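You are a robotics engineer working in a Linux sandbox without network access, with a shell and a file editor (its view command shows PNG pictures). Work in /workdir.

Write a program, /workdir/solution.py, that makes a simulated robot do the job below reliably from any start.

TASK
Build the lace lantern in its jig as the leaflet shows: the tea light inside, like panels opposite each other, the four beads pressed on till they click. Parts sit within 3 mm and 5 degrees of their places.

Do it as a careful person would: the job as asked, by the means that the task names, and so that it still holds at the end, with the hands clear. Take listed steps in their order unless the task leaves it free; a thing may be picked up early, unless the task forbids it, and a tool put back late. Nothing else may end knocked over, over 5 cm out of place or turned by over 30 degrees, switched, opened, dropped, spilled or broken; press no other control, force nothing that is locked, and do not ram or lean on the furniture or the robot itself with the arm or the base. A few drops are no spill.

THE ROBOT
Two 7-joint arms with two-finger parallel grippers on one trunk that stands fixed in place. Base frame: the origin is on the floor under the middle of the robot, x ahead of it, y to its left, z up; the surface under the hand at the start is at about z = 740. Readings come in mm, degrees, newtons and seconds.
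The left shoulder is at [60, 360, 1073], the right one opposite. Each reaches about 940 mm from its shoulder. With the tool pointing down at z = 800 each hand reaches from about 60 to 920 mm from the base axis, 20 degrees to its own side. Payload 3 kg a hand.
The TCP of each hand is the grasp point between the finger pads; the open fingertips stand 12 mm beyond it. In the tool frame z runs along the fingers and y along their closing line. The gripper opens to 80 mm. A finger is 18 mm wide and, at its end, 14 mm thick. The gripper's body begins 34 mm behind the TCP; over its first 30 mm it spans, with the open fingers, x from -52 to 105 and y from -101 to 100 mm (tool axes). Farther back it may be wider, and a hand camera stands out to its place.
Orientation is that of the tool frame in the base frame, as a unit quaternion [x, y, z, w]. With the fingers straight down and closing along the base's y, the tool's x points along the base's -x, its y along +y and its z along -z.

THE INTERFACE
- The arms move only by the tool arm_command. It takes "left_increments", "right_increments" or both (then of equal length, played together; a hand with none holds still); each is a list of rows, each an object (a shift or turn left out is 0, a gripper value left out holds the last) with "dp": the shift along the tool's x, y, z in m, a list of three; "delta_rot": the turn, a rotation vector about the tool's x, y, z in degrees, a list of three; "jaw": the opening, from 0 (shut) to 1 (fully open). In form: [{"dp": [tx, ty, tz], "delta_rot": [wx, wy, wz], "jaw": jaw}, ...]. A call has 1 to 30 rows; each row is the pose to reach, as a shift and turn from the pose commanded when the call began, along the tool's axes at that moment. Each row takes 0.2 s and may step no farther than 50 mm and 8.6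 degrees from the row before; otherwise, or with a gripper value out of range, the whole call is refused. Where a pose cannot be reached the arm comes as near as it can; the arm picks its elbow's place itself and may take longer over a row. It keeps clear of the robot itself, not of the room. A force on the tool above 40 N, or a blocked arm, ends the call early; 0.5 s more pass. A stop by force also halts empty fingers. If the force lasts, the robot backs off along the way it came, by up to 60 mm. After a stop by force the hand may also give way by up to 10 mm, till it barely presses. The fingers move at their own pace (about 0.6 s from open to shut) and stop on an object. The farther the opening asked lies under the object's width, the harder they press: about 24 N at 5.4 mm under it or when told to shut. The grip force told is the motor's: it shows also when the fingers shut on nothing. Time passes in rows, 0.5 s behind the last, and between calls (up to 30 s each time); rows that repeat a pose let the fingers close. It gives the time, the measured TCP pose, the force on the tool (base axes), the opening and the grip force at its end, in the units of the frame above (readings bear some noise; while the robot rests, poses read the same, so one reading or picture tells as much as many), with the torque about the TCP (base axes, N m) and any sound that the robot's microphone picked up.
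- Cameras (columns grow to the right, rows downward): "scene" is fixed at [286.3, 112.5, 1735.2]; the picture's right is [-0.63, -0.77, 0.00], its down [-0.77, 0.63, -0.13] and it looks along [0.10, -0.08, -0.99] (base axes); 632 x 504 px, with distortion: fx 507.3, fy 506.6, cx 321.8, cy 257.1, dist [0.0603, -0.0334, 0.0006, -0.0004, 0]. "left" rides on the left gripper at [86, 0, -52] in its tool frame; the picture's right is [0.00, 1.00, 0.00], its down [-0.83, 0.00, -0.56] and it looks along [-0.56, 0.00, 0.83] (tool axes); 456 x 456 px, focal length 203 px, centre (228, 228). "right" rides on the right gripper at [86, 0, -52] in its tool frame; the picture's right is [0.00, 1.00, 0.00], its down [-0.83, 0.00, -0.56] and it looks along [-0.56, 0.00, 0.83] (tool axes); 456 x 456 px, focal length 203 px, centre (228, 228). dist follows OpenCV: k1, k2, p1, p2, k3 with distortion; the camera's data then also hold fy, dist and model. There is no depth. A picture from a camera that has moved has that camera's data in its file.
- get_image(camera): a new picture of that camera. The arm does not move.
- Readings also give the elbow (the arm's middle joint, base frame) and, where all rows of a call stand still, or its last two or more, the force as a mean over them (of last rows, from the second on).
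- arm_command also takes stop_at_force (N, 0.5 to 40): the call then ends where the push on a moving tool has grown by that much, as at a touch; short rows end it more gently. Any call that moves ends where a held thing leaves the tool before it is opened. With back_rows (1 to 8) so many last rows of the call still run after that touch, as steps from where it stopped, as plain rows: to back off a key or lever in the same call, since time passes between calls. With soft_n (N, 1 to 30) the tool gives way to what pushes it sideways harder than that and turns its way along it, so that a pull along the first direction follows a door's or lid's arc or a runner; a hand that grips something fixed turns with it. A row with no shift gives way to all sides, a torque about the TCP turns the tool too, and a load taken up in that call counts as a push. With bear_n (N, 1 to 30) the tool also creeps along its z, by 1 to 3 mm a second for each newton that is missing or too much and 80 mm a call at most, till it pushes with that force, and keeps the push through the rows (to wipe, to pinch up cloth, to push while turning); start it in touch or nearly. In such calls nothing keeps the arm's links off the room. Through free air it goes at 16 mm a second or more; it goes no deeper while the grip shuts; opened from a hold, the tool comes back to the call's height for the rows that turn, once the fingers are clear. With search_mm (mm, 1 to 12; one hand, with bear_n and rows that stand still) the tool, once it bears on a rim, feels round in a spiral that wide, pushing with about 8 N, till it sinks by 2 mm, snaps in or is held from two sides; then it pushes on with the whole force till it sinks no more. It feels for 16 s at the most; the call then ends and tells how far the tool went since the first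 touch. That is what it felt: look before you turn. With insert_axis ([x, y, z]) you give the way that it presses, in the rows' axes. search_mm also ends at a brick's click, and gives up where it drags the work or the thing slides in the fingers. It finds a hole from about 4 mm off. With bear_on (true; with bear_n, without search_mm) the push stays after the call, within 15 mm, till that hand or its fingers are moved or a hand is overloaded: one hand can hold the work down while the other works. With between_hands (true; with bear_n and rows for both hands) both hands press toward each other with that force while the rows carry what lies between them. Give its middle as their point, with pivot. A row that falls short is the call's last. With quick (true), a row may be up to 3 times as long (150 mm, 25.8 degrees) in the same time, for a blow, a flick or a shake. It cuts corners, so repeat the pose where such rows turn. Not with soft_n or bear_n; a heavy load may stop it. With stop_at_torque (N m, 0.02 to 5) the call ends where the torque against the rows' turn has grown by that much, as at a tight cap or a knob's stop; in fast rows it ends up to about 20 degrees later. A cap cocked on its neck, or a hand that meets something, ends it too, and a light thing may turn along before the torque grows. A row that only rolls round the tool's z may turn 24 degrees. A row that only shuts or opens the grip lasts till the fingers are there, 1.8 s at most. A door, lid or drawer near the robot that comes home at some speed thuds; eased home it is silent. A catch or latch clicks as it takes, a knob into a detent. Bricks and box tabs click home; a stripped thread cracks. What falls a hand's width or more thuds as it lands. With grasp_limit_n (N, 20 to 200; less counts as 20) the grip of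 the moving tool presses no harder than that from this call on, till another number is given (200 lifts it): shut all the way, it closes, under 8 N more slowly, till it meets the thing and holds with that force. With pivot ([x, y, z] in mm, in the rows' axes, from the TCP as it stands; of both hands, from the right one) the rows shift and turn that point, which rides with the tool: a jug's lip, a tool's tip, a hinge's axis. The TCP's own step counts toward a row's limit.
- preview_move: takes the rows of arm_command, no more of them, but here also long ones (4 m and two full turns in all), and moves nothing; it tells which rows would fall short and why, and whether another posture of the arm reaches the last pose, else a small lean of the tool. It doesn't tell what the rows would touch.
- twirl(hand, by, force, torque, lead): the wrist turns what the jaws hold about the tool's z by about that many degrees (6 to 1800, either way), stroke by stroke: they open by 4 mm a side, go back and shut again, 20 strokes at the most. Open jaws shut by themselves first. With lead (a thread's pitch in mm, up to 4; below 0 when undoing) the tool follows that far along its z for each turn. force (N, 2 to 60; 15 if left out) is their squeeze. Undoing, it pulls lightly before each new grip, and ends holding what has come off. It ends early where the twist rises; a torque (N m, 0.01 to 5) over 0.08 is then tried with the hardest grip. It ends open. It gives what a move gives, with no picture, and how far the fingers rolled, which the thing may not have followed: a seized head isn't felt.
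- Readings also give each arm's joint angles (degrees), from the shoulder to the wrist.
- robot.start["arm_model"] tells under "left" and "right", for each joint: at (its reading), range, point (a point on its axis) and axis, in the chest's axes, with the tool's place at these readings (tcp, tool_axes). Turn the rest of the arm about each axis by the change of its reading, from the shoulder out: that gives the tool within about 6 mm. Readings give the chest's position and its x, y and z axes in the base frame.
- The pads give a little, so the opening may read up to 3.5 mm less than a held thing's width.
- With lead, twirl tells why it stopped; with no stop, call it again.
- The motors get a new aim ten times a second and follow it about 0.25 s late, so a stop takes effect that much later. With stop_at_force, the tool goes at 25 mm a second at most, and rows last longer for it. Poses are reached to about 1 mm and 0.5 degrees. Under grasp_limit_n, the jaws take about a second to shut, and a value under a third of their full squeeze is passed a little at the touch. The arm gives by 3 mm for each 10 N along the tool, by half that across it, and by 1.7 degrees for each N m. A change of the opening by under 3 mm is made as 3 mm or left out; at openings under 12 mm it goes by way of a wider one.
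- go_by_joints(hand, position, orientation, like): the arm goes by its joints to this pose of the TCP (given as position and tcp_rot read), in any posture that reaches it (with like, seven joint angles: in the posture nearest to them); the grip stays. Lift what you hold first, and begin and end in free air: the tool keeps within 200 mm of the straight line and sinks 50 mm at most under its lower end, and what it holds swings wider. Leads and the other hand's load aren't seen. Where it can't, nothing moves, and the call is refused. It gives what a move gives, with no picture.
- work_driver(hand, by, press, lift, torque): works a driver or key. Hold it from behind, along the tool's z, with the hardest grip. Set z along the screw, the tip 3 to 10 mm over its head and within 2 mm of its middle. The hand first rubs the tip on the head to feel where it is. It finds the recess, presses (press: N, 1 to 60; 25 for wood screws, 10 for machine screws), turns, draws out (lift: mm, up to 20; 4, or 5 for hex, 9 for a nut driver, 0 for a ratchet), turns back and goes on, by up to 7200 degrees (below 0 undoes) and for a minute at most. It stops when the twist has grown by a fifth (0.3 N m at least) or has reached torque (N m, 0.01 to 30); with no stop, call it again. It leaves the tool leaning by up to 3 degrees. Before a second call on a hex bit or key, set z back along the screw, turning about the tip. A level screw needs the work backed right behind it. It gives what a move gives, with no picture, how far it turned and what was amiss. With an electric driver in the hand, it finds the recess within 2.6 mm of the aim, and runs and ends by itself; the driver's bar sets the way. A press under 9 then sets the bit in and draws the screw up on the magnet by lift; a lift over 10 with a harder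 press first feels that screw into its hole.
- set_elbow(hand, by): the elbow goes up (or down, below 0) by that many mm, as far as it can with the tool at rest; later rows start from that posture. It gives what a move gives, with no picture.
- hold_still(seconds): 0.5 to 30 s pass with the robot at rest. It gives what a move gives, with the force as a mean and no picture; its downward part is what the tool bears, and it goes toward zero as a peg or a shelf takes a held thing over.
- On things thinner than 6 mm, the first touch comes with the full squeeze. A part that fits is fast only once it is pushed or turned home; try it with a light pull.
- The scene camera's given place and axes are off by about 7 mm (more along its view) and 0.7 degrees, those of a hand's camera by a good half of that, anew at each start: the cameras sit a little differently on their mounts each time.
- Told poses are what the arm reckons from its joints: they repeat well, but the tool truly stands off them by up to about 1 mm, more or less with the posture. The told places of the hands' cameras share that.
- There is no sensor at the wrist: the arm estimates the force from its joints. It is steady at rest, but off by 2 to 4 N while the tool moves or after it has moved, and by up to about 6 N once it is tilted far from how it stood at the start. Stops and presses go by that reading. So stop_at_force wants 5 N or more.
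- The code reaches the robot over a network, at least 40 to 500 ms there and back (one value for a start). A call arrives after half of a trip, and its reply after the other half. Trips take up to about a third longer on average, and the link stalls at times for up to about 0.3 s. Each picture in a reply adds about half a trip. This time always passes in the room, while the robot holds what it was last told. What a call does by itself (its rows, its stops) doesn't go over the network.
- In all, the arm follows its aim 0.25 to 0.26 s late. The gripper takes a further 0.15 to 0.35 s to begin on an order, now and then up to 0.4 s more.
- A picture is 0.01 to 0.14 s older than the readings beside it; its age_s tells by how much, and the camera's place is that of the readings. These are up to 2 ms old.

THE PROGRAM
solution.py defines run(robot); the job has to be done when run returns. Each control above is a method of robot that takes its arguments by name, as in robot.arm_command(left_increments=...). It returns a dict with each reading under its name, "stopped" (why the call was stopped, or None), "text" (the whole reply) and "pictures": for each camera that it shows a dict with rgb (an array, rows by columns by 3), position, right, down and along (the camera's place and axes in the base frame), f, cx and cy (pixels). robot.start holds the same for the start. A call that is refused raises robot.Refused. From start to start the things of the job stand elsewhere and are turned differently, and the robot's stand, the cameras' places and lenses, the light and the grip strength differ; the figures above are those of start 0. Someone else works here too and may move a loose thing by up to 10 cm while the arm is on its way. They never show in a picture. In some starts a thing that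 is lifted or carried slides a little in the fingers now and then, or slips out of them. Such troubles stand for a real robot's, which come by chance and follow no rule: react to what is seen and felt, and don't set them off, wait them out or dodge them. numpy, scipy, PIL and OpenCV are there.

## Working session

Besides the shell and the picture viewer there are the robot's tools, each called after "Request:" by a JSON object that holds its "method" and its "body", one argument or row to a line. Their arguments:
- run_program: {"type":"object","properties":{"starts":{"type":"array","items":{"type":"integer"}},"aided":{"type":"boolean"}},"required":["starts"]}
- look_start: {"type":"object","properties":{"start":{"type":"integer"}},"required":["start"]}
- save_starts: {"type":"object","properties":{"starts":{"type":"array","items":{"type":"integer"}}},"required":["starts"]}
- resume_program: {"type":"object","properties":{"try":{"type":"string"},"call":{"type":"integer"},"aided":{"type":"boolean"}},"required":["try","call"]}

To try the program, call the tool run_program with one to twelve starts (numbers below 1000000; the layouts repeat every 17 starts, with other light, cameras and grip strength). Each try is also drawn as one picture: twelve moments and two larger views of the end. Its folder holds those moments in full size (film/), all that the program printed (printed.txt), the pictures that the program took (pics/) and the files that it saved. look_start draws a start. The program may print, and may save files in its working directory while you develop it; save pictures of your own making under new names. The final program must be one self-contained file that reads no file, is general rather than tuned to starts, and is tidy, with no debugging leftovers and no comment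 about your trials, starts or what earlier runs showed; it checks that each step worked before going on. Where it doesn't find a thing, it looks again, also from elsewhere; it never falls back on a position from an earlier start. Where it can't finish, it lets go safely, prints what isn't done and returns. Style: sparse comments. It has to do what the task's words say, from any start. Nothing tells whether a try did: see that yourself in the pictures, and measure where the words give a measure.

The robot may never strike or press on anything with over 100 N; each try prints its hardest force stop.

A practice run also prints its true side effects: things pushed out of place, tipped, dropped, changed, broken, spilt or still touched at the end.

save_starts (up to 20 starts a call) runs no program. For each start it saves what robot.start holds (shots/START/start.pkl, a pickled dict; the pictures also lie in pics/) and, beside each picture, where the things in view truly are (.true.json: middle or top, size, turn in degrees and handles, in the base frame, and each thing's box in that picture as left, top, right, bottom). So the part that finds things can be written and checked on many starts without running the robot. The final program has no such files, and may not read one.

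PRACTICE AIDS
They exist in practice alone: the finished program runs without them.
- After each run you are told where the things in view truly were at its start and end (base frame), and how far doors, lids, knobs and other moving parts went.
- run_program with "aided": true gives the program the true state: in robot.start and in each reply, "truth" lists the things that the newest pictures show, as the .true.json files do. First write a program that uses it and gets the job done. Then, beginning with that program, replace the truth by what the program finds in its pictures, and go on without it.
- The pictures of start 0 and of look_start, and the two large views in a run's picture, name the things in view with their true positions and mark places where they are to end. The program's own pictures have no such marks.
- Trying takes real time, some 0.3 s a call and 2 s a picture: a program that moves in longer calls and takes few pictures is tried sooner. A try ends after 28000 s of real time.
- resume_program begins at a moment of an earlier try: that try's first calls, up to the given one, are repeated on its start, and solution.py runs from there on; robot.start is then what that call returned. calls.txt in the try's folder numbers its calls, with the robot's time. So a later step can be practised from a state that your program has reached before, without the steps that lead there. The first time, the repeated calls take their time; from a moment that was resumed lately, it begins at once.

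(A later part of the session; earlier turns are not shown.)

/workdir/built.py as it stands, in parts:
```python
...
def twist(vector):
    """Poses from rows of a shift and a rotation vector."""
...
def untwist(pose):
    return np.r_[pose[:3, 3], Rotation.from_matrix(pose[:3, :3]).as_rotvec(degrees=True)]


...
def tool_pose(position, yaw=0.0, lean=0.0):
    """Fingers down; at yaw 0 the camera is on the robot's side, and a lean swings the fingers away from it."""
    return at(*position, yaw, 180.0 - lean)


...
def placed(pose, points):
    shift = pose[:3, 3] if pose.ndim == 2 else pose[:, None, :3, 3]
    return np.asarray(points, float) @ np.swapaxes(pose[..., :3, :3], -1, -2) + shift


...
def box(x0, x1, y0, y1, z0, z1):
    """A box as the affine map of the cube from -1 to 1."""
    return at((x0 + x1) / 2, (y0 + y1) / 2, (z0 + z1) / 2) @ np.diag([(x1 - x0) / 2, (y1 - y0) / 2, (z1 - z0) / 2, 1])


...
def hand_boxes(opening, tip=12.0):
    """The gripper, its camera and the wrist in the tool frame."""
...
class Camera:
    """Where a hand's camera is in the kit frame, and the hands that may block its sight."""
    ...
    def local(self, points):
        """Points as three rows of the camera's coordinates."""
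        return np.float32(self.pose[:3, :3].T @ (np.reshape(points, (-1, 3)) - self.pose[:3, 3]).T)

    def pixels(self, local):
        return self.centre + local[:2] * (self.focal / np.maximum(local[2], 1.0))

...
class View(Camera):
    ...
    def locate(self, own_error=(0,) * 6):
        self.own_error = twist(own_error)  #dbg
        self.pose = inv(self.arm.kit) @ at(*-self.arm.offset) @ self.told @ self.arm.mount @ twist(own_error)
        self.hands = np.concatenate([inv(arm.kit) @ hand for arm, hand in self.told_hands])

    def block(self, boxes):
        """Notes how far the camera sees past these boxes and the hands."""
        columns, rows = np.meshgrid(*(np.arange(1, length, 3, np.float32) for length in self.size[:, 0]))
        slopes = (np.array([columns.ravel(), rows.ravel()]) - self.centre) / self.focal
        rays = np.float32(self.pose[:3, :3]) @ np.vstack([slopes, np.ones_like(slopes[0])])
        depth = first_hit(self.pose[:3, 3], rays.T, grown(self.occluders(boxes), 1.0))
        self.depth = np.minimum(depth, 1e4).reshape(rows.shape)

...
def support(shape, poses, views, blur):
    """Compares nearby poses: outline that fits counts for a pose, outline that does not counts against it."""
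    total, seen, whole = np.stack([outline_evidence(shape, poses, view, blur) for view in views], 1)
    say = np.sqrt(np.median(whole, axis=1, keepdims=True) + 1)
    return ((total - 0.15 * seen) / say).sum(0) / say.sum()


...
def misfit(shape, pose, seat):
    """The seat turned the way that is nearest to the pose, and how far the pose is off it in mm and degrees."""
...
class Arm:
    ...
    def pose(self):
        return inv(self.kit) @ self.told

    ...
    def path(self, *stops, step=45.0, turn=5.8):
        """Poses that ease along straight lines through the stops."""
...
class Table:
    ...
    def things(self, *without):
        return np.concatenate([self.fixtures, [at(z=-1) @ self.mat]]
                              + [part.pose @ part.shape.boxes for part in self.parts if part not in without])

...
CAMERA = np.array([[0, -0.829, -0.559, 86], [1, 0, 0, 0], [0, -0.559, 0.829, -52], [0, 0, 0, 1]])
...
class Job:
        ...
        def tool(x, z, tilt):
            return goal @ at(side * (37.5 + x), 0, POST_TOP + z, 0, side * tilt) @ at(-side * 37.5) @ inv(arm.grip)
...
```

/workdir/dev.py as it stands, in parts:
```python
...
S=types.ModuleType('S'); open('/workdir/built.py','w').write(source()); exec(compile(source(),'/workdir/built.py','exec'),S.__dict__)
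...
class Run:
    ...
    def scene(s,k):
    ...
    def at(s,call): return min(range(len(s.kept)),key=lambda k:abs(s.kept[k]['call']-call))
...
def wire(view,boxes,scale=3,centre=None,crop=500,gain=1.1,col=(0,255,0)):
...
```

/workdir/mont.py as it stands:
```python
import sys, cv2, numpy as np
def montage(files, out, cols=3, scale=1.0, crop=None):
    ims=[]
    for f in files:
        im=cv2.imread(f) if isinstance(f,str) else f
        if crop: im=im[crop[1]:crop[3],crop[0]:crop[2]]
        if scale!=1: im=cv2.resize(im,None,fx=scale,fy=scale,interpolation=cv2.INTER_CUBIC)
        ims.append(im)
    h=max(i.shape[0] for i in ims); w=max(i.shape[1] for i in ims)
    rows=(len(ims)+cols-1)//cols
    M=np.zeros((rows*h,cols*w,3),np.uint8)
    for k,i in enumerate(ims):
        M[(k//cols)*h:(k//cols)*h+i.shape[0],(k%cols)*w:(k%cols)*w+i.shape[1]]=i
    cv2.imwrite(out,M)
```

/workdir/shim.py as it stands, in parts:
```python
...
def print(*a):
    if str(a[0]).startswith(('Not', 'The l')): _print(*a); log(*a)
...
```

View /workdir/v/a.png

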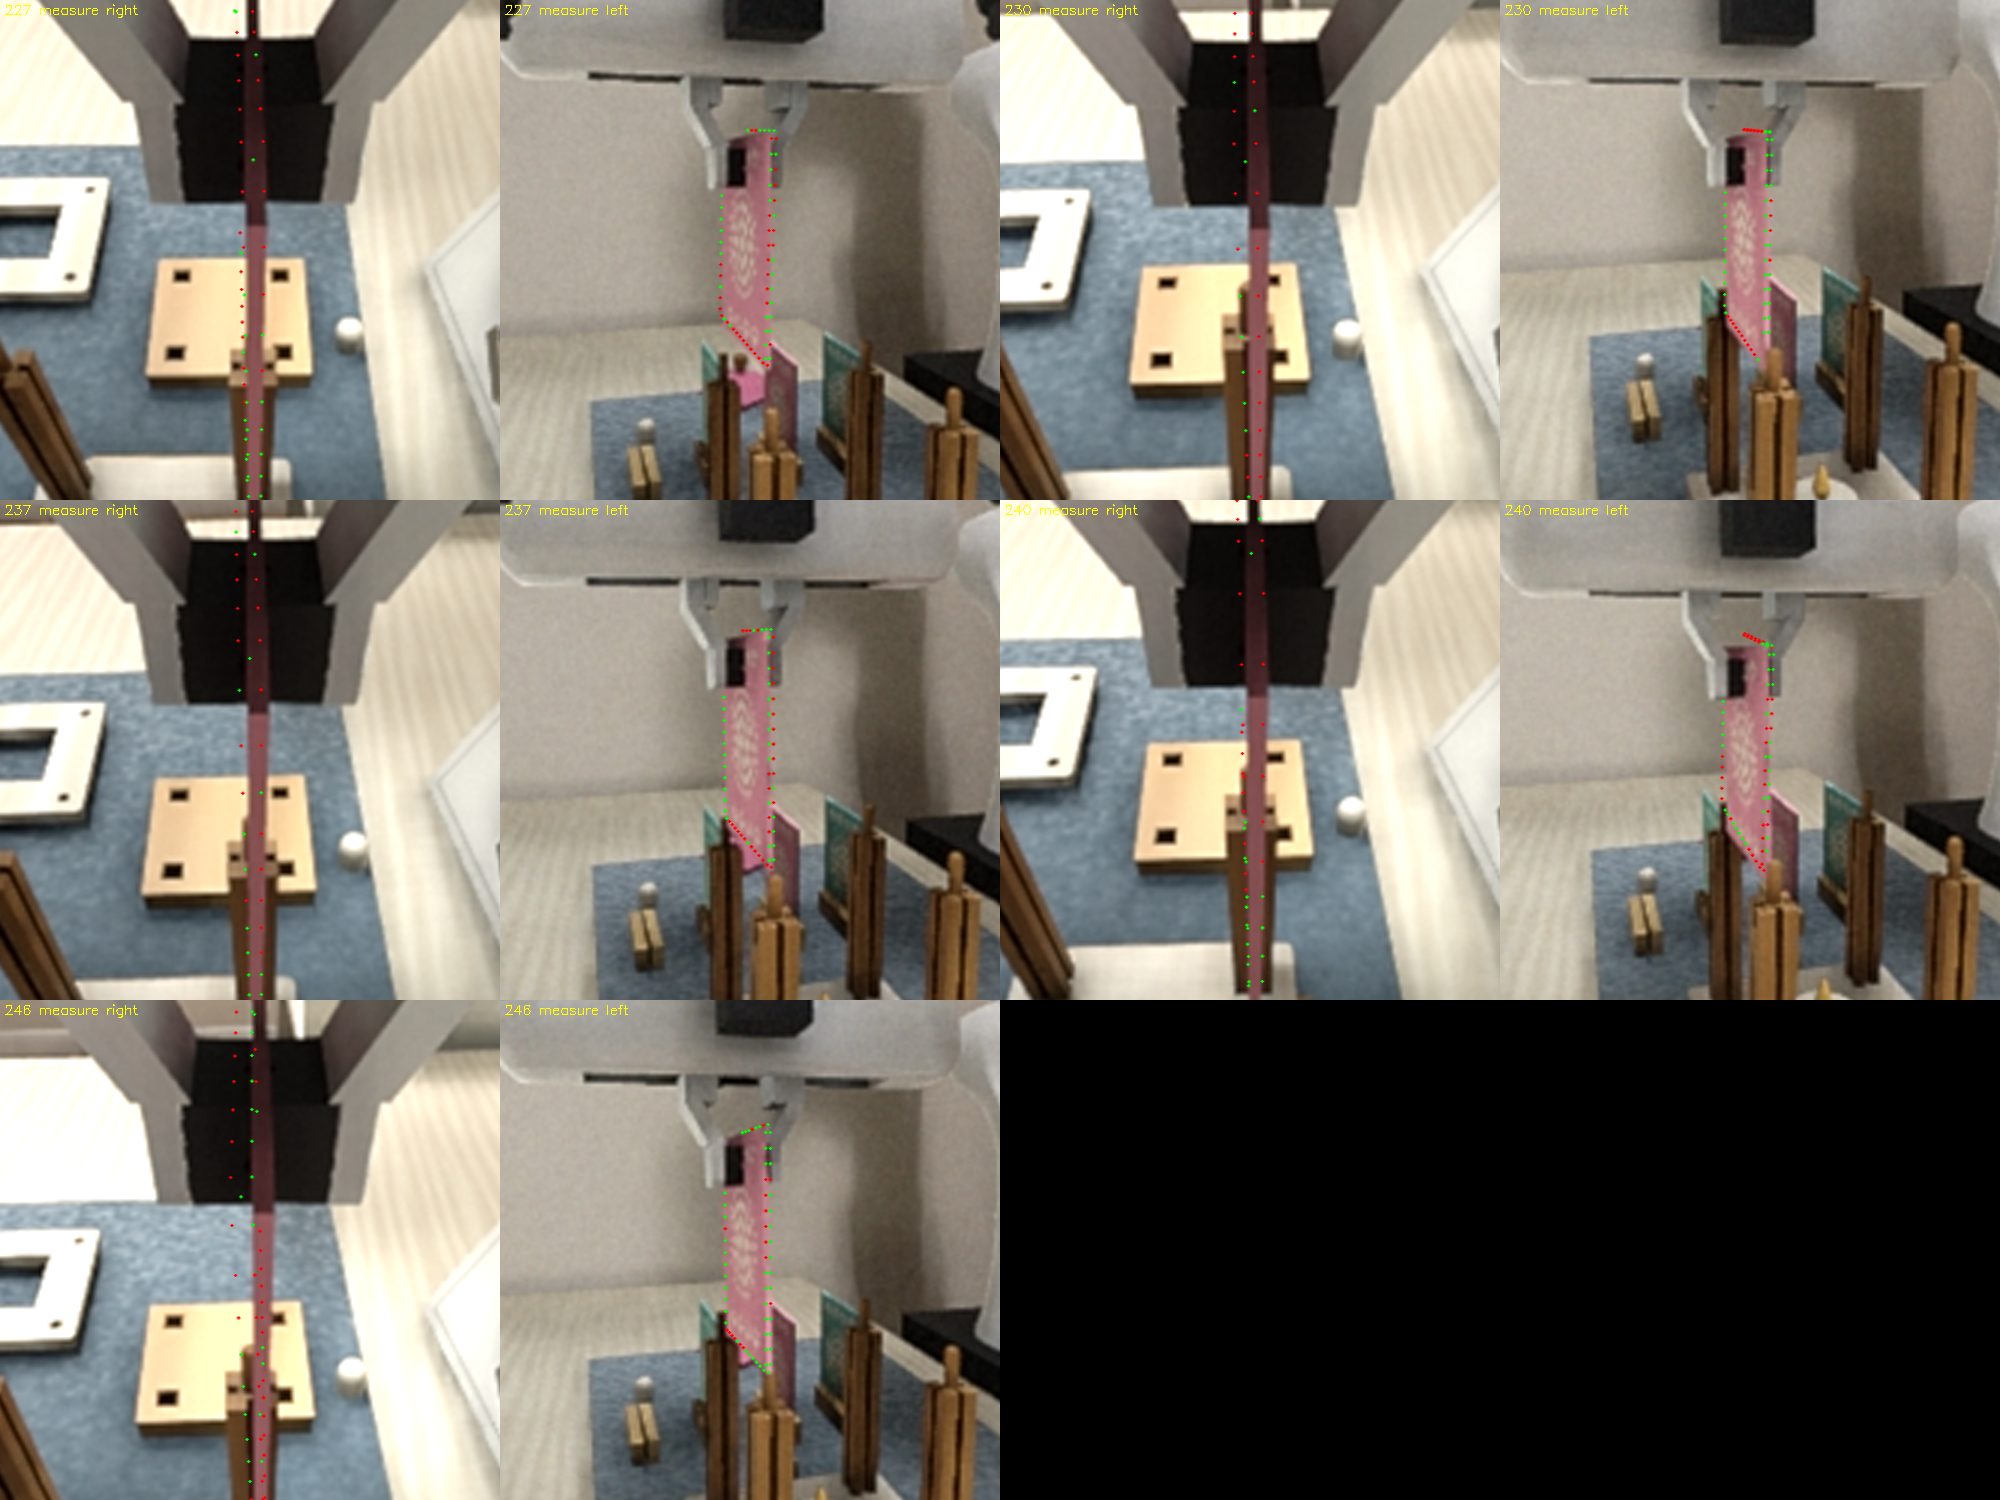

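```bash
cd /workdir; cat t48.py; python3 t48.py '03[23]_*' | tail -30; cat > t59.py <<'E'
from dev import *
import os
for d in sorted(glob.glob('runs/03[23]_*')):
    R=Run(os.path.basename(d)); out=[]
    for k,e in enumerate(R.kept):
        if e['tag']=='measure' and 'panel' in e['name']:
            e,job,views,part=R.scene(k); near,far=views; tool=e['tool']
            boxes=job.table.things(part)
            for v in views: v.block(boxes)
            sh=part.shape; g=e['grip']
            # nominal squared: panel plane == tool y=0
            G=g.copy(); n=G[:3,1]; 
            P=S.untwist(G@S.inv(S.misfit(sh,G,S.inv(S.tool_pose((0,0,86.5))))[0]))
            pinch=S.misfit(sh,G,S.inv(S.tool_pose((0,0,86.5))))[0]
            sq=S.twist(P*[1,0,1,0,1,0])@pinch
            prior=tool@S.at(y=(near.pose-near.reckoned)[:3,3]@tool[:3,1])@sq
            ys=np.arange(-2.5,2.51,.1)
            poses=tool@S.twist(np.outer(ys,[0,1,0,0,0,0]))@S.inv(tool)@prior
            sc=S.support(sh,poses,[near],0.5)
            eye=S.placed(S.inv(e['pose']),far.pose[:3,3])-sh.middle
            out.append(f"{near.arm.name[0]}{ys[sc.argmax()]:+.1f}/{sc.max():.2f}/{np.degrees(np.arcsin(abs(eye[1])/S.norm(eye))):.0f}")
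    print(os.path.basename(d),' '.join(out),flush=True)
E
python3 t59.py
```

```text
import re,glob,sys,collections
for pat in sys.argv[1:]:
    res=collections.defaultdict(list)
    for f in sorted(glob.glob(f'/workdir/runs/{pat}/out.txt')):
        cur=None;s=''
        for l in open(f):
            w=l.split()
            if len(w)>2 and w[1]=='==':
                if cur and s: res[cur].append(s)
                cur=w[2] if w[2] not in('pink','teal') else 'panel'; s=''
            elif len(w)>2 and w[1]=='height': s+='o' if float(w[2])<(6 if cur in('post','bead') else 3.9) else 'x'
            elif 'no start' in l: s+='n'
            elif ' searched ' in l: s+='S' if float(w[2])<6 else 's'
            elif 'SETBACK' in l: s+='|'
    print(pat)
    for k,v in res.items(): print(' ',k,dict(collections.Counter(x.strip('|') for x in v)))
03[23]_*
  tea {'o': 17}
  post {'o': 55, 'xS': 12, 'xsxS': 1}
  panel {'o': 64, 'xn|o': 1, '': 1}
  frame {'o': 16}
  bead {'o': 60, 'xS': 3, 'xso': 1}
  roof {'o': 16}
032_start54 r+0.0/0.35/30 r-0.1/0.35/29 r-0.1/0.39/15 r-0.5/0.44/14 r-0.2/0.39/74 r+0.1/0.44/71 r+0.2/0.37/74 r-0.4/0.45/70
032_start57 r-0.3/0.35/15 r-0.8/0.33/14 r-0.5/0.36/15 r-0.5/0.40/14 r-0.9/0.37/74 r-0.5/0.36/70 r-0.8/0.48/74 r-0.7/0.46/71
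032_start60 r+0.2/0.40/14 r+0.1/0.43/14 r+0.0/0.51/14 r+0.2/0.53/14 r+0.0/0.51/74 r-0.2/0.46/71 r+0.0/0.56/74 r+0.3/0.58/72
032_start61 r+0.4/0.50/14 r+0.6/0.52/13 r+0.3/0.57/14 r+0.4/0.57/13 r+0.5/0.52/75 r+0.3/0.55/71 r+0.3/0.56/75 r+0.3/0.58/71
032_start64 r-0.3/0.41/15 r-0.7/0.42/14 r-0.5/0.52/30 r-0.7/0.48/29 r-0.4/0.38/74 r-0.5/0.41/71 r-0.1/0.45/74 r-0.4/0.48/71
032_start65 r-0.6/0.38/15 r-0.6/0.40/15 r-0.8/0.42/15 r-0.8/0.44/15 r-0.9/0.35/73 r-0.4/0.40/70 r-0.4/0.41/74 r-0.8/0.44/70
032_start66 r+0.1/0.46/15 r+0.1/0.38/14 r+0.0/0.48/15 r-0.2/0.46/15 r-0.1/0.53/74 r-0.3/0.56/71 r+0.0/0.52/74 r-0.5/0.54/70
032_start67 r-0.6/0.36/15 r-0.8/0.36/14 r-0.7/0.40/30 r-0.4/0.39/30 r-0.4/0.26/73 r-0.9/0.36/71 r-0.3/0.46/74 r-0.4/0.43/71
033_start100 r-0.3/0.33/15 r-0.1/0.35/15 r-0.4/0.37/15 r-0.7/0.37/14 r-0.5/0.40/74 r-0.4/0.42/70 r+0.2/0.37/74 r-0.1/0.38/71
033_start101 r-0.1/0.45/14 r-0.3/0.41/14 r+0.1/0.47/16 r-0.1/0.48/16 r+0.0/0.50/73 r+0.3/0.46/70 r+0.3/0.52/73 r-0.1/0.51/70
033_start102 r+0.0/0.39/14 r+0.2/0.39/14 r+0.2/0.45/16 r+0.3/0.40/15 r+0.2/0.46/73 r-0.5/0.48/70 r+0.2/0.45/73 r-0.2/0.46/69
033_start103 r+0.3/0.54/14 r+0.5/0.49/14 r+0.6/0.56/15 r+0.6/0.57/13 r+0.3/0.55/73 r+0.4/0.55/71 r+0.7/0.61/74 r+0.5/0.59/71
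033_start104 r+0.0/0.34/29 r-0.1/0.37/29 r-0.1/0.42/30 r+0.4/0.38/29 r+0.1/0.50/73 r+0.3/0.46/71 r+0.1/0.50/73 r+0.0/0.47/71
033_start105 r-1.3/0.21/31 r-1.4/0.23/30 r-1.8/0.25/16 r-2.0/0.26/15 r-1.9/0.28/74 r-1.8/0.26/71 r-1.4/0.26/72 r-1.8/0.28/70
033_start106 r-0.3/0.26/16 r-0.1/0.33/16 r-0.2/0.41/15 r-0.3/0.35/15 r-0.2/0.43/73 r+0.1/0.42/69 r-0.3/0.43/72 r-0.1/0.38/70
033_start107 r-1.1/0.50/17 r-0.9/0.52/14 r-1.1/0.53/15 r-1.0/0.48/15 r-1.0/0.51/14 r-1.3/0.49/15 r-1.1/0.50/16
033_start108 r+0.1/0.44/31 r-0.1/0.43/30 r+0.1/0.44/31 r-0.1/0.44/30 r-0.3/0.52/73 r-0.4/0.51/70 r+0.2/0.55/72 r+0.0/0.53/70
```

```bash
cd /workdir; cat shim.py | head -70; cat > t60.py <<'E'
from dev import *
ims=[]
for run in ('033_start107','033_start105'):
    R=Run(run)
    e,job,views,part=R.scene(0)
    vs=[v for v in views if v.arm.name=='right']
    for v in vs[3:6:2]:
        hand=[h for a,h in v.told_hands if a is v.arm][0]
        tool=S.inv(v.arm.kit)@hand[6]@S.inv(S.hand_boxes(80)[6])
        v.locate()
        fb=np.array([tool@S.at(yaw=t)@S.box(-9,9,40,54,-5,12) for t in (0,180)])
        im=wire(v,fb,5,gain=1.6)
        c=2280-int((v.pixels(v.local(tool[:3,3]))[1,0])*5)
        ims.append(im[c-200:c+200,400:1880])
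cv2.imwrite('v/a.png',np.vstack(ims))
E
python3 t60.py
```

```text
import pickle as _pickle, traceback as _tb, time as _time
np.set_printoptions(precision=2, suppress=True, linewidth=250)
_KEPT, _CALLS, _F, _CAP, _print = [], [], [], 1400, print
def print(*a):
    if str(a[0]).startswith(('Not', 'The l')): _print(*a); log(*a)
def _fmt(a):
    if isinstance(a, (float, np.floating)): return '%.2f' % a
    if isinstance(a, (list, tuple)): return '[' + ', '.join(map(_fmt, a)) + ']'
    return ' '.join(str(a).split())
def log(*a):
    if not _F: _F.append(open('out.txt', 'w'))
    _print(len(_CALLS), *map(_fmt, a), file=_F[0]); _F[0].flush()
def keep(tag, job, views, part=None, **data):
    _KEPT.append(dict(tag=tag, call=len(_CALLS), arms={a.name: dict(kit=a.kit, mount=a.mount, offset=a.offset, birch=a.birch, side=a.side) for a in job.arms},
                      views=[dict(number=v.number, arm=v.arm.name, hands=[(a.name, h) for a, h in v.told_hands], own_error=v.own_error) for v in views],
                      parts=[(p.name, p.pose.copy(), p.score, p.seat) for p in job.table.parts], part=job.table.parts.index(part) if part in job.table.parts else None,
                      fixtures=list(job.table.fixtures), mat=job.table.mat, **{'name': part and part.name, **data}))
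_HARD = []
class _Rec:
    def __init__(s, robot): s.r, s.start, s.Refused = robot, robot.start, robot.Refused
    def __getattr__(s, name):
        def call(**kw):
            if len(_CALLS) > _CAP: raise RuntimeError('dev cap')
            out = getattr(s.r, name)(**kw)
            _CALLS.append((name, {k: v for k, v in kw.items() if 'increments' not in k}, dict(out, pictures={c: {k: v for k, v in p.items() if k != 'rgb'} for c, p in out['pictures'].items()})))
            for p in out['pictures'].values(): p['number'] = len(_CALLS)
            if 'hardest press' in out['text'] and 'hardest press' not in _CALLS[-2][2]['text'] and not _HARD: _HARD.append(1); log('HARD', out['text'].partition('hardest press')[2][:60])
            if 'heard' in out['text']: log('HEARD', [l for l in out['text'].split('\n') if l.startswith('heard')])
            return out
        return call
_run = run
def run(robot):
    import cProfile, resource
    pr = cProfile.Profile()
    try:
        pr.runcall(_run, _Rec(robot))
    except Exception:
        log(_tb.format_exc()); _print(_tb.format_exc()[-300:])
    finally:
        log('cpu', _time.process_time(), resource.getrusage(0).ru_maxrss / 1e3); pr.dump_stats('prof.out')
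        _pickle.dump(dict(kept=_KEPT, calls=_CALLS, start={k: v for k, v in robot.start.items() if k != 'pictures'}), open('log.pkl', 'wb'))
```

View /workdir/v/a.png

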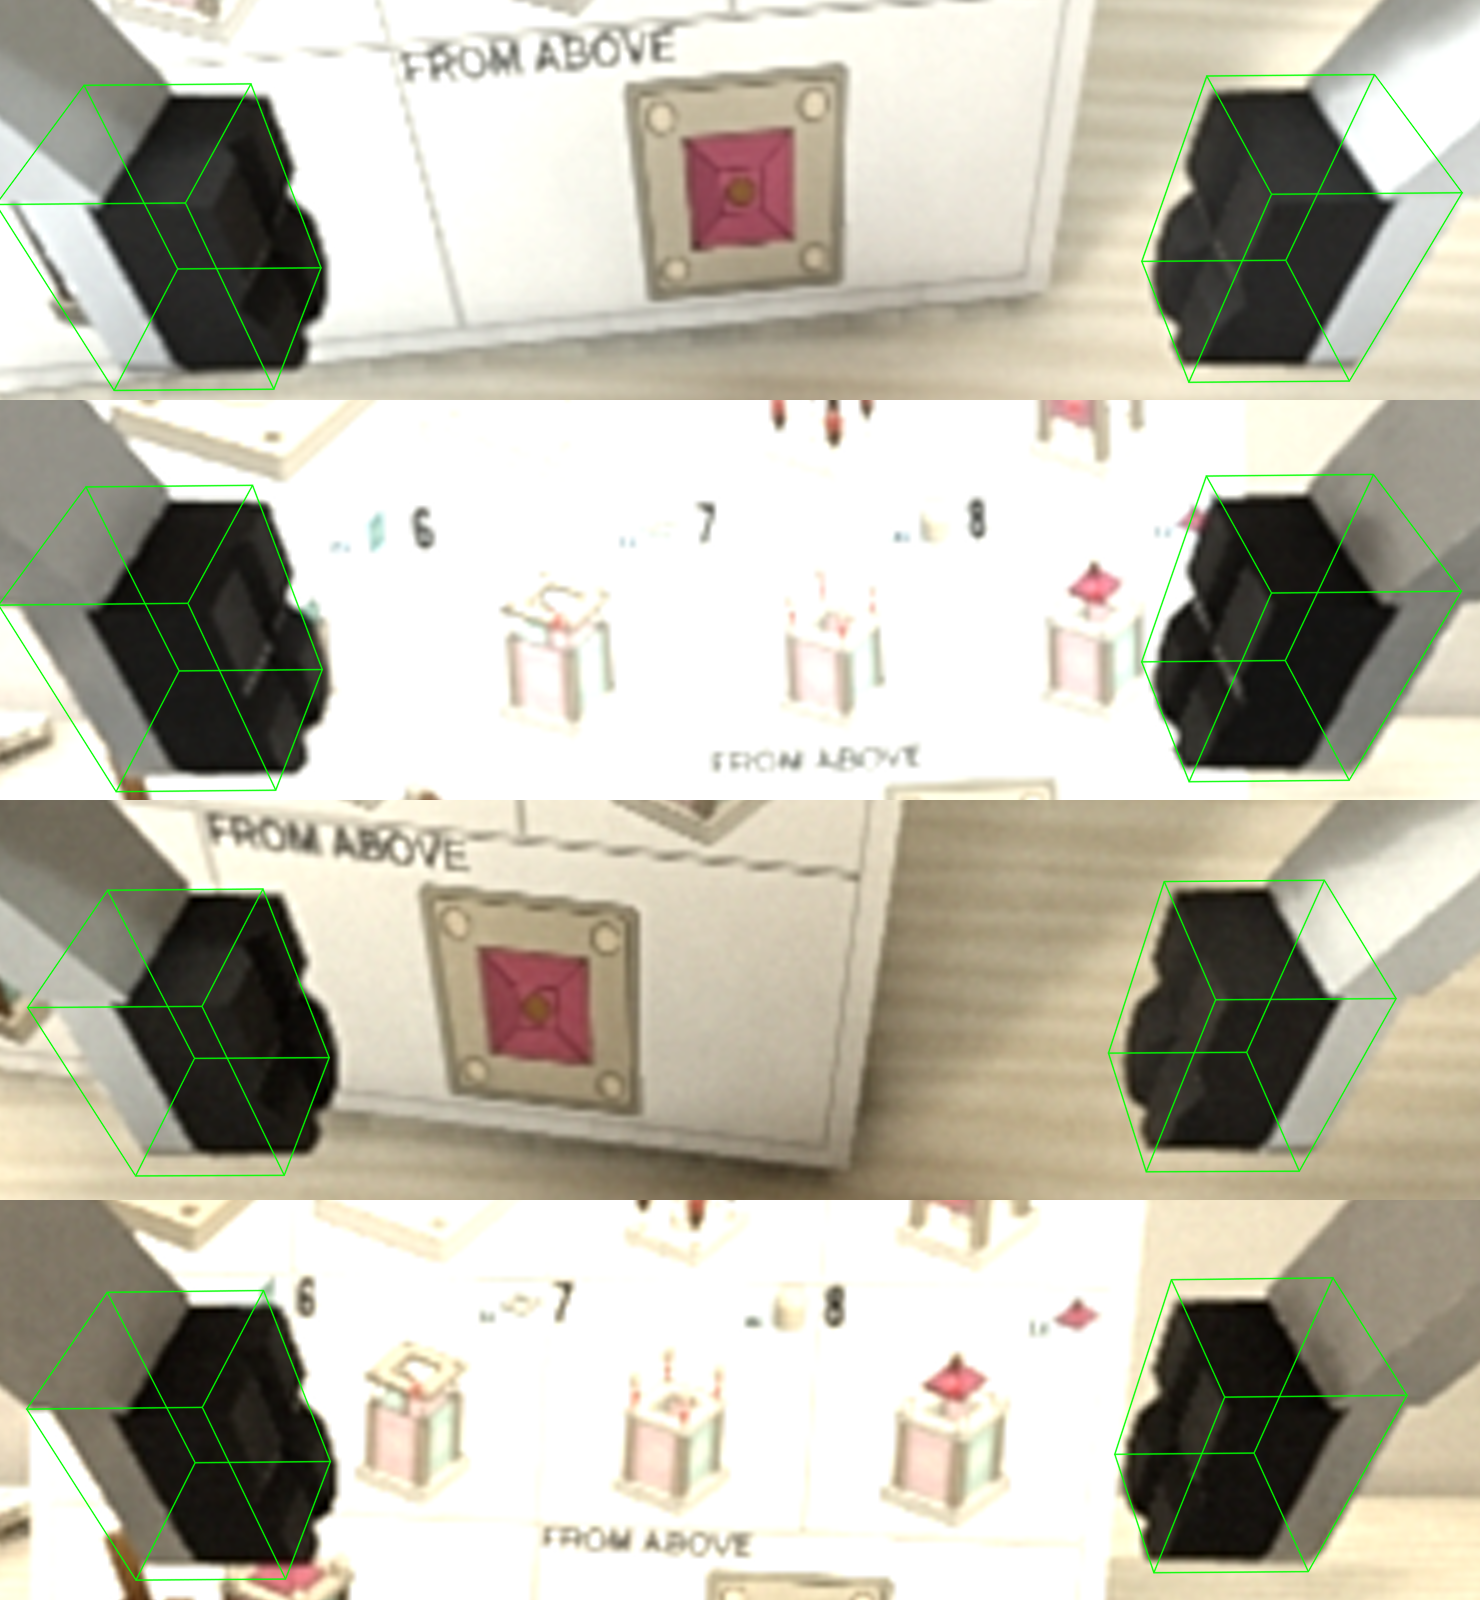

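```bash
cd /workdir; cat > t61.py <<'E'
from dev import *
import os
data=[];ims=[]
for d in sorted(glob.glob('runs/03[23]_*')):
    R=Run(os.path.basename(d)); e,job,views,part=R.scene(0)
    for arm in job.arms:
        vs=[v for v in views if v.arm is arm]
        img=np.percentile([v.rgb.mean(2) for v in vs],75,axis=0).astype(np.float32)
        cam=S.Camera(S.CAMERA@arm.mount,None,vs[0].focal,vs[0].centre[:,0]+.5)
        out=[];px=[]
        for s in(-1,1):
            p=cam.pixels(cam.local([0,44*s,3.5]))[:,0]; c,r=np.int32(p)
            win=img[r-36:r+37,c-36:c+37]
            lo,hi=np.percentile(win,[10,60]); dark=win<lo+0.4*(hi-lo)
            rr,cc=np.nonzero(dark); q=np.array([cc.mean()+c-36,rr.mean()+r-36]); px.append(q)
            out+= [*(q-p),dark.sum(),lo,hi]
            if s<0: ims.append(np.hstack([np.uint8(np.clip(win*1.5,0,255)),np.uint8(dark*255)]))
        out=np.array(out)
        print(os.path.basename(d),arm.name[0],out.round(1),'y %.2f'%((out[0]+out[5])/2*102/203),'f',vs[0].focal,S.untwist(arm.mount))
        data.append((d,arm.name,px,arm.mount))
pickle.dump(data,open('t61.pkl','wb'))
montage([cv2.cvtColor(i,cv2.COLOR_GRAY2BGR) for i in ims],'v/a.png',6)
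E
python3 t61.py
```

```text
032_start54 l [  -2.3    1.2 1499.    35.2  187.1    3.     1.2 1530.    31.   186.5] y 0.16 f 203.4 [-0.73  1.87 -3.87  0.49 -0.1   0.24]
032_start54 r [  -2.9    0.3 1838.    22.3  147.     1.8    0.5 1754.    23.9  167.3] y -0.27 f 203.4 [ 2.85 -2.65  5.27  0.15 -0.05 -0.14]
032_start57 l [  -3.9    2.3 1669.    30.5  168.7    1.5    2.7 1629.    28.9  175.2] y -0.60 f 203.4 [ 0.1  -0.6  -0.21  0.29  0.42  0.31]
032_start57 r [  -3.9    0.7 1661.    21.1  151.5    1.8    1.2 1687.    22.1  159.5] y -0.54 f 203.4 [-2.15 -3.75  2.07  0.36  0.56  0.62]
032_start60 l [  -3.4    0.7 2056.    31.3  164.2    3.4    0.8 2119.    25.8  166.6] y -0.02 f 203.4 [-3.49 -1.92  9.15 -0.09  0.65 -0.06]
032_start60 r [  -2.1    0.5 1493.    22.5  133.3    3.7    0.4 1525.    21.5  153.3] y 0.40 f 203.4 [-0.34 -1.6  -1.93  0.11  0.07  0.02]
032_start61 l [   0.8    1.9 1749.    28.4  158.7    3.8    0.9 1975.    22.   143.7] y 1.14 f 203.4 [-5.57 -2.15  5.5   0.69 -0.04 -0.28]
032_start61 r [  -2.3    1.5 1963.    22.1  142.9    3.8    1.4 1966.    22.3  149.8] y 0.39 f 203.4 [ 0.78 -3.54  8.06 -0.28  0.06  0.26]
032_start64 l [  -2.5    1.5 1424.    30.5  168.8    3.8    1.6 1548.    26.2  171.5] y 0.32 f 203.4 [-2.06 -1.41 -3.31 -0.45 -0.49 -0.2 ]
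032_start64 r [  -2.9    1.4 1407.    23.1  167.     1.9    1.8 1421.    20.7  157.8] y -0.27 f 203.4 [ 0.05 -0.97 -4.07  0.17  0.15 -0.06]
032_start65 l [  -1.3    1.4 1311.    35.2  174.5    2.4    1.2 1269.    29.2  166.8] y 0.28 f 203.4 [ 1.63 -1.24 -6.95  0.27  0.14 -0.29]
032_start65 r [  -3.5    0.4 1755.    23.8  155.2    2.2    0.9 1982.    22.3  163.6] y -0.31 f 203.4 [-4.79 -3.09  6.65 -0.46 -0.19  0.16]
032_start66 l [  -3.1    2.2 1218.    35.1  179.8    4.2    2.5 1230.    30.7  169.6] y 0.28 f 203.4 [ -0.35   2.26 -10.61   0.36   0.09  -0.14]
032_start66 r [  -3.7    1.7 1714.    16.   128.8    2.4    1.7 1678.    17.8  137.9] y -0.33 f 203.4 [ 1.69 -2.07  0.98  0.1  -0.11 -0.13]
032_start67 l [   0.6    0.6 1605.    26.4  147.8    3.6   -0.  1735.    21.   141.8] y 1.05 f 203.4 [-1.09 -2.63  1.97  0.19 -0.87  0.06]
032_start67 r [  -4.1    2.7 1720.    17.2  127.2    2.8    2.8 1802.    16.9  133.7] y -0.32 f 203.4 [-4.62  0.62  2.35  0.27  0.9  -0.  ]
033_start100 l [  -2.     1.6 1314.    28.2  156.2    3.     1.8 1382.    24.9  154.8] y 0.24 f 203.4 [-2.7  -0.17 -7.36 -0.12  0.12  0.02]
033_start100 r [  -2.8    0.2 1424.    23.7  135.     1.3    0.6 1369.    22.1  142.8] y -0.37 f 203.4 [ 2.96 -0.53 -3.47  0.03  0.11 -0.13]
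033_start101 l [   1.7    2.8 1675.    32.   154.9    5.2    1.3 1662.    28.8  166.7] y 1.73 f 203.4 [ 3.19 -1.17  1.15  0.25 -0.44 -0.22]
033_start101 r [  -2.     1.5 1545.    22.4  137.3    1.8    1.6 1496.    21.9  142.8] y -0.05 f 203.4 [ 2.24 -0.74 -0.7  -0.09  0.13 -0.14]
033_start102 l [  -2.6    1.5 1613.    19.7  119.2    3.     1.7 1505.    16.6  114.1] y 0.10 f 203.4 [ 3.99 -1.67 -2.27 -0.    0.1  -0.19]
033_start102 r [  -3.2    1.7 1951.    16.3  119.2    3.2    1.5 1823.    16.1  125.8] y -0.01 f 203.4 [ 4.19  0.62  5.58 -0.01  0.04 -0.13]
033_start103 l [  -2.7    2.3 1648.    39.7  198.8    3.9    2.3 1727.    31.9  185.8] y 0.31 f 203.4 [-1.72  0.71  1.27 -0.29 -0.15 -0.01]
033_start103 r [  -2.     2.  1579.    24.7  158.5    3.8    1.9 1592.    23.5  167.7] y 0.45 f 203.4 [-0.47 -0.79 -1.69 -0.11  0.31 -0.29]
033_start104 l [  -3.     1.3 1504.    31.7  155.6    2.5    1.6 1559.    27.7  166.5] y -0.12 f 203.4 [-1.15  2.78 -1.87  0.21 -0.34 -0.05]
033_start104 r [  -2.7    3.1 1605.    20.5  142.5    3.1    3.3 1684.    18.2  149.7] y 0.08 f 203.4 [-1.69  5.49  0.38 -0.35 -0.07  0.12]
033_start105 l [  -2.     1.2 1595.    30.   152.1    2.3    1.5 1521.    26.7  157.7] y 0.07 f 203.4 [ 3.59  1.26 -1.29  0.37 -0.24 -0.07]
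033_start105 r [  -4.1   -0.7 1608.    19.6  138.4   -2.3    0.1 1649.    19.1  142.4] y -1.62 f 203.4 [-4.23  1.9   2.72  0.45  0.93  0.06]
033_start106 l [  -1.4    0.2 1684.    37.9  188.6    2.1   -0.1 1580.    33.1  184.2] y 0.17 f 203.4 [ 3.35  3.26  1.84  0.44 -0.11 -0.33]
033_start106 r [  -3.     2.7 1358.    25.6  142.6    1.1    3.  1229.    22.9  144.6] y -0.50 f 203.4 [ 4.8   5.63 -7.87  0.08  0.24  0.19]
033_start107 l [  -2.3    1.6 1513.    33.2  162.4    2.8    1.9 1509.    28.6  161.4] y 0.12 f 203.4 [ 0.95 -5.43 -2.54 -0.06 -0.24  0.13]
033_start107 r [  -3.7   -1.4 1853.    27.2  149.2   -0.3   -0.2 1868.    25.7  169.8] y -1.00 f 203.4 [-0.77  0.73  7.47 -0.36  0.14  0.45]
033_start108 l [  -3.2    1.8 2035.    29.8  161.3    2.8    1.9 1836.    28.6  168.5] y -0.09 f 203.4 [ 5.45  1.28  6.07  0.49 -0.01 -0.39]
033_start108 r [  -2.4    0.8 1282.    21.3  137.7    1.6    1.5 1346.    19.7  147.7] y -0.19 f 203.4 [-2.28 -4.17 -8.51 -0.39 -0.01 -0.35]
```

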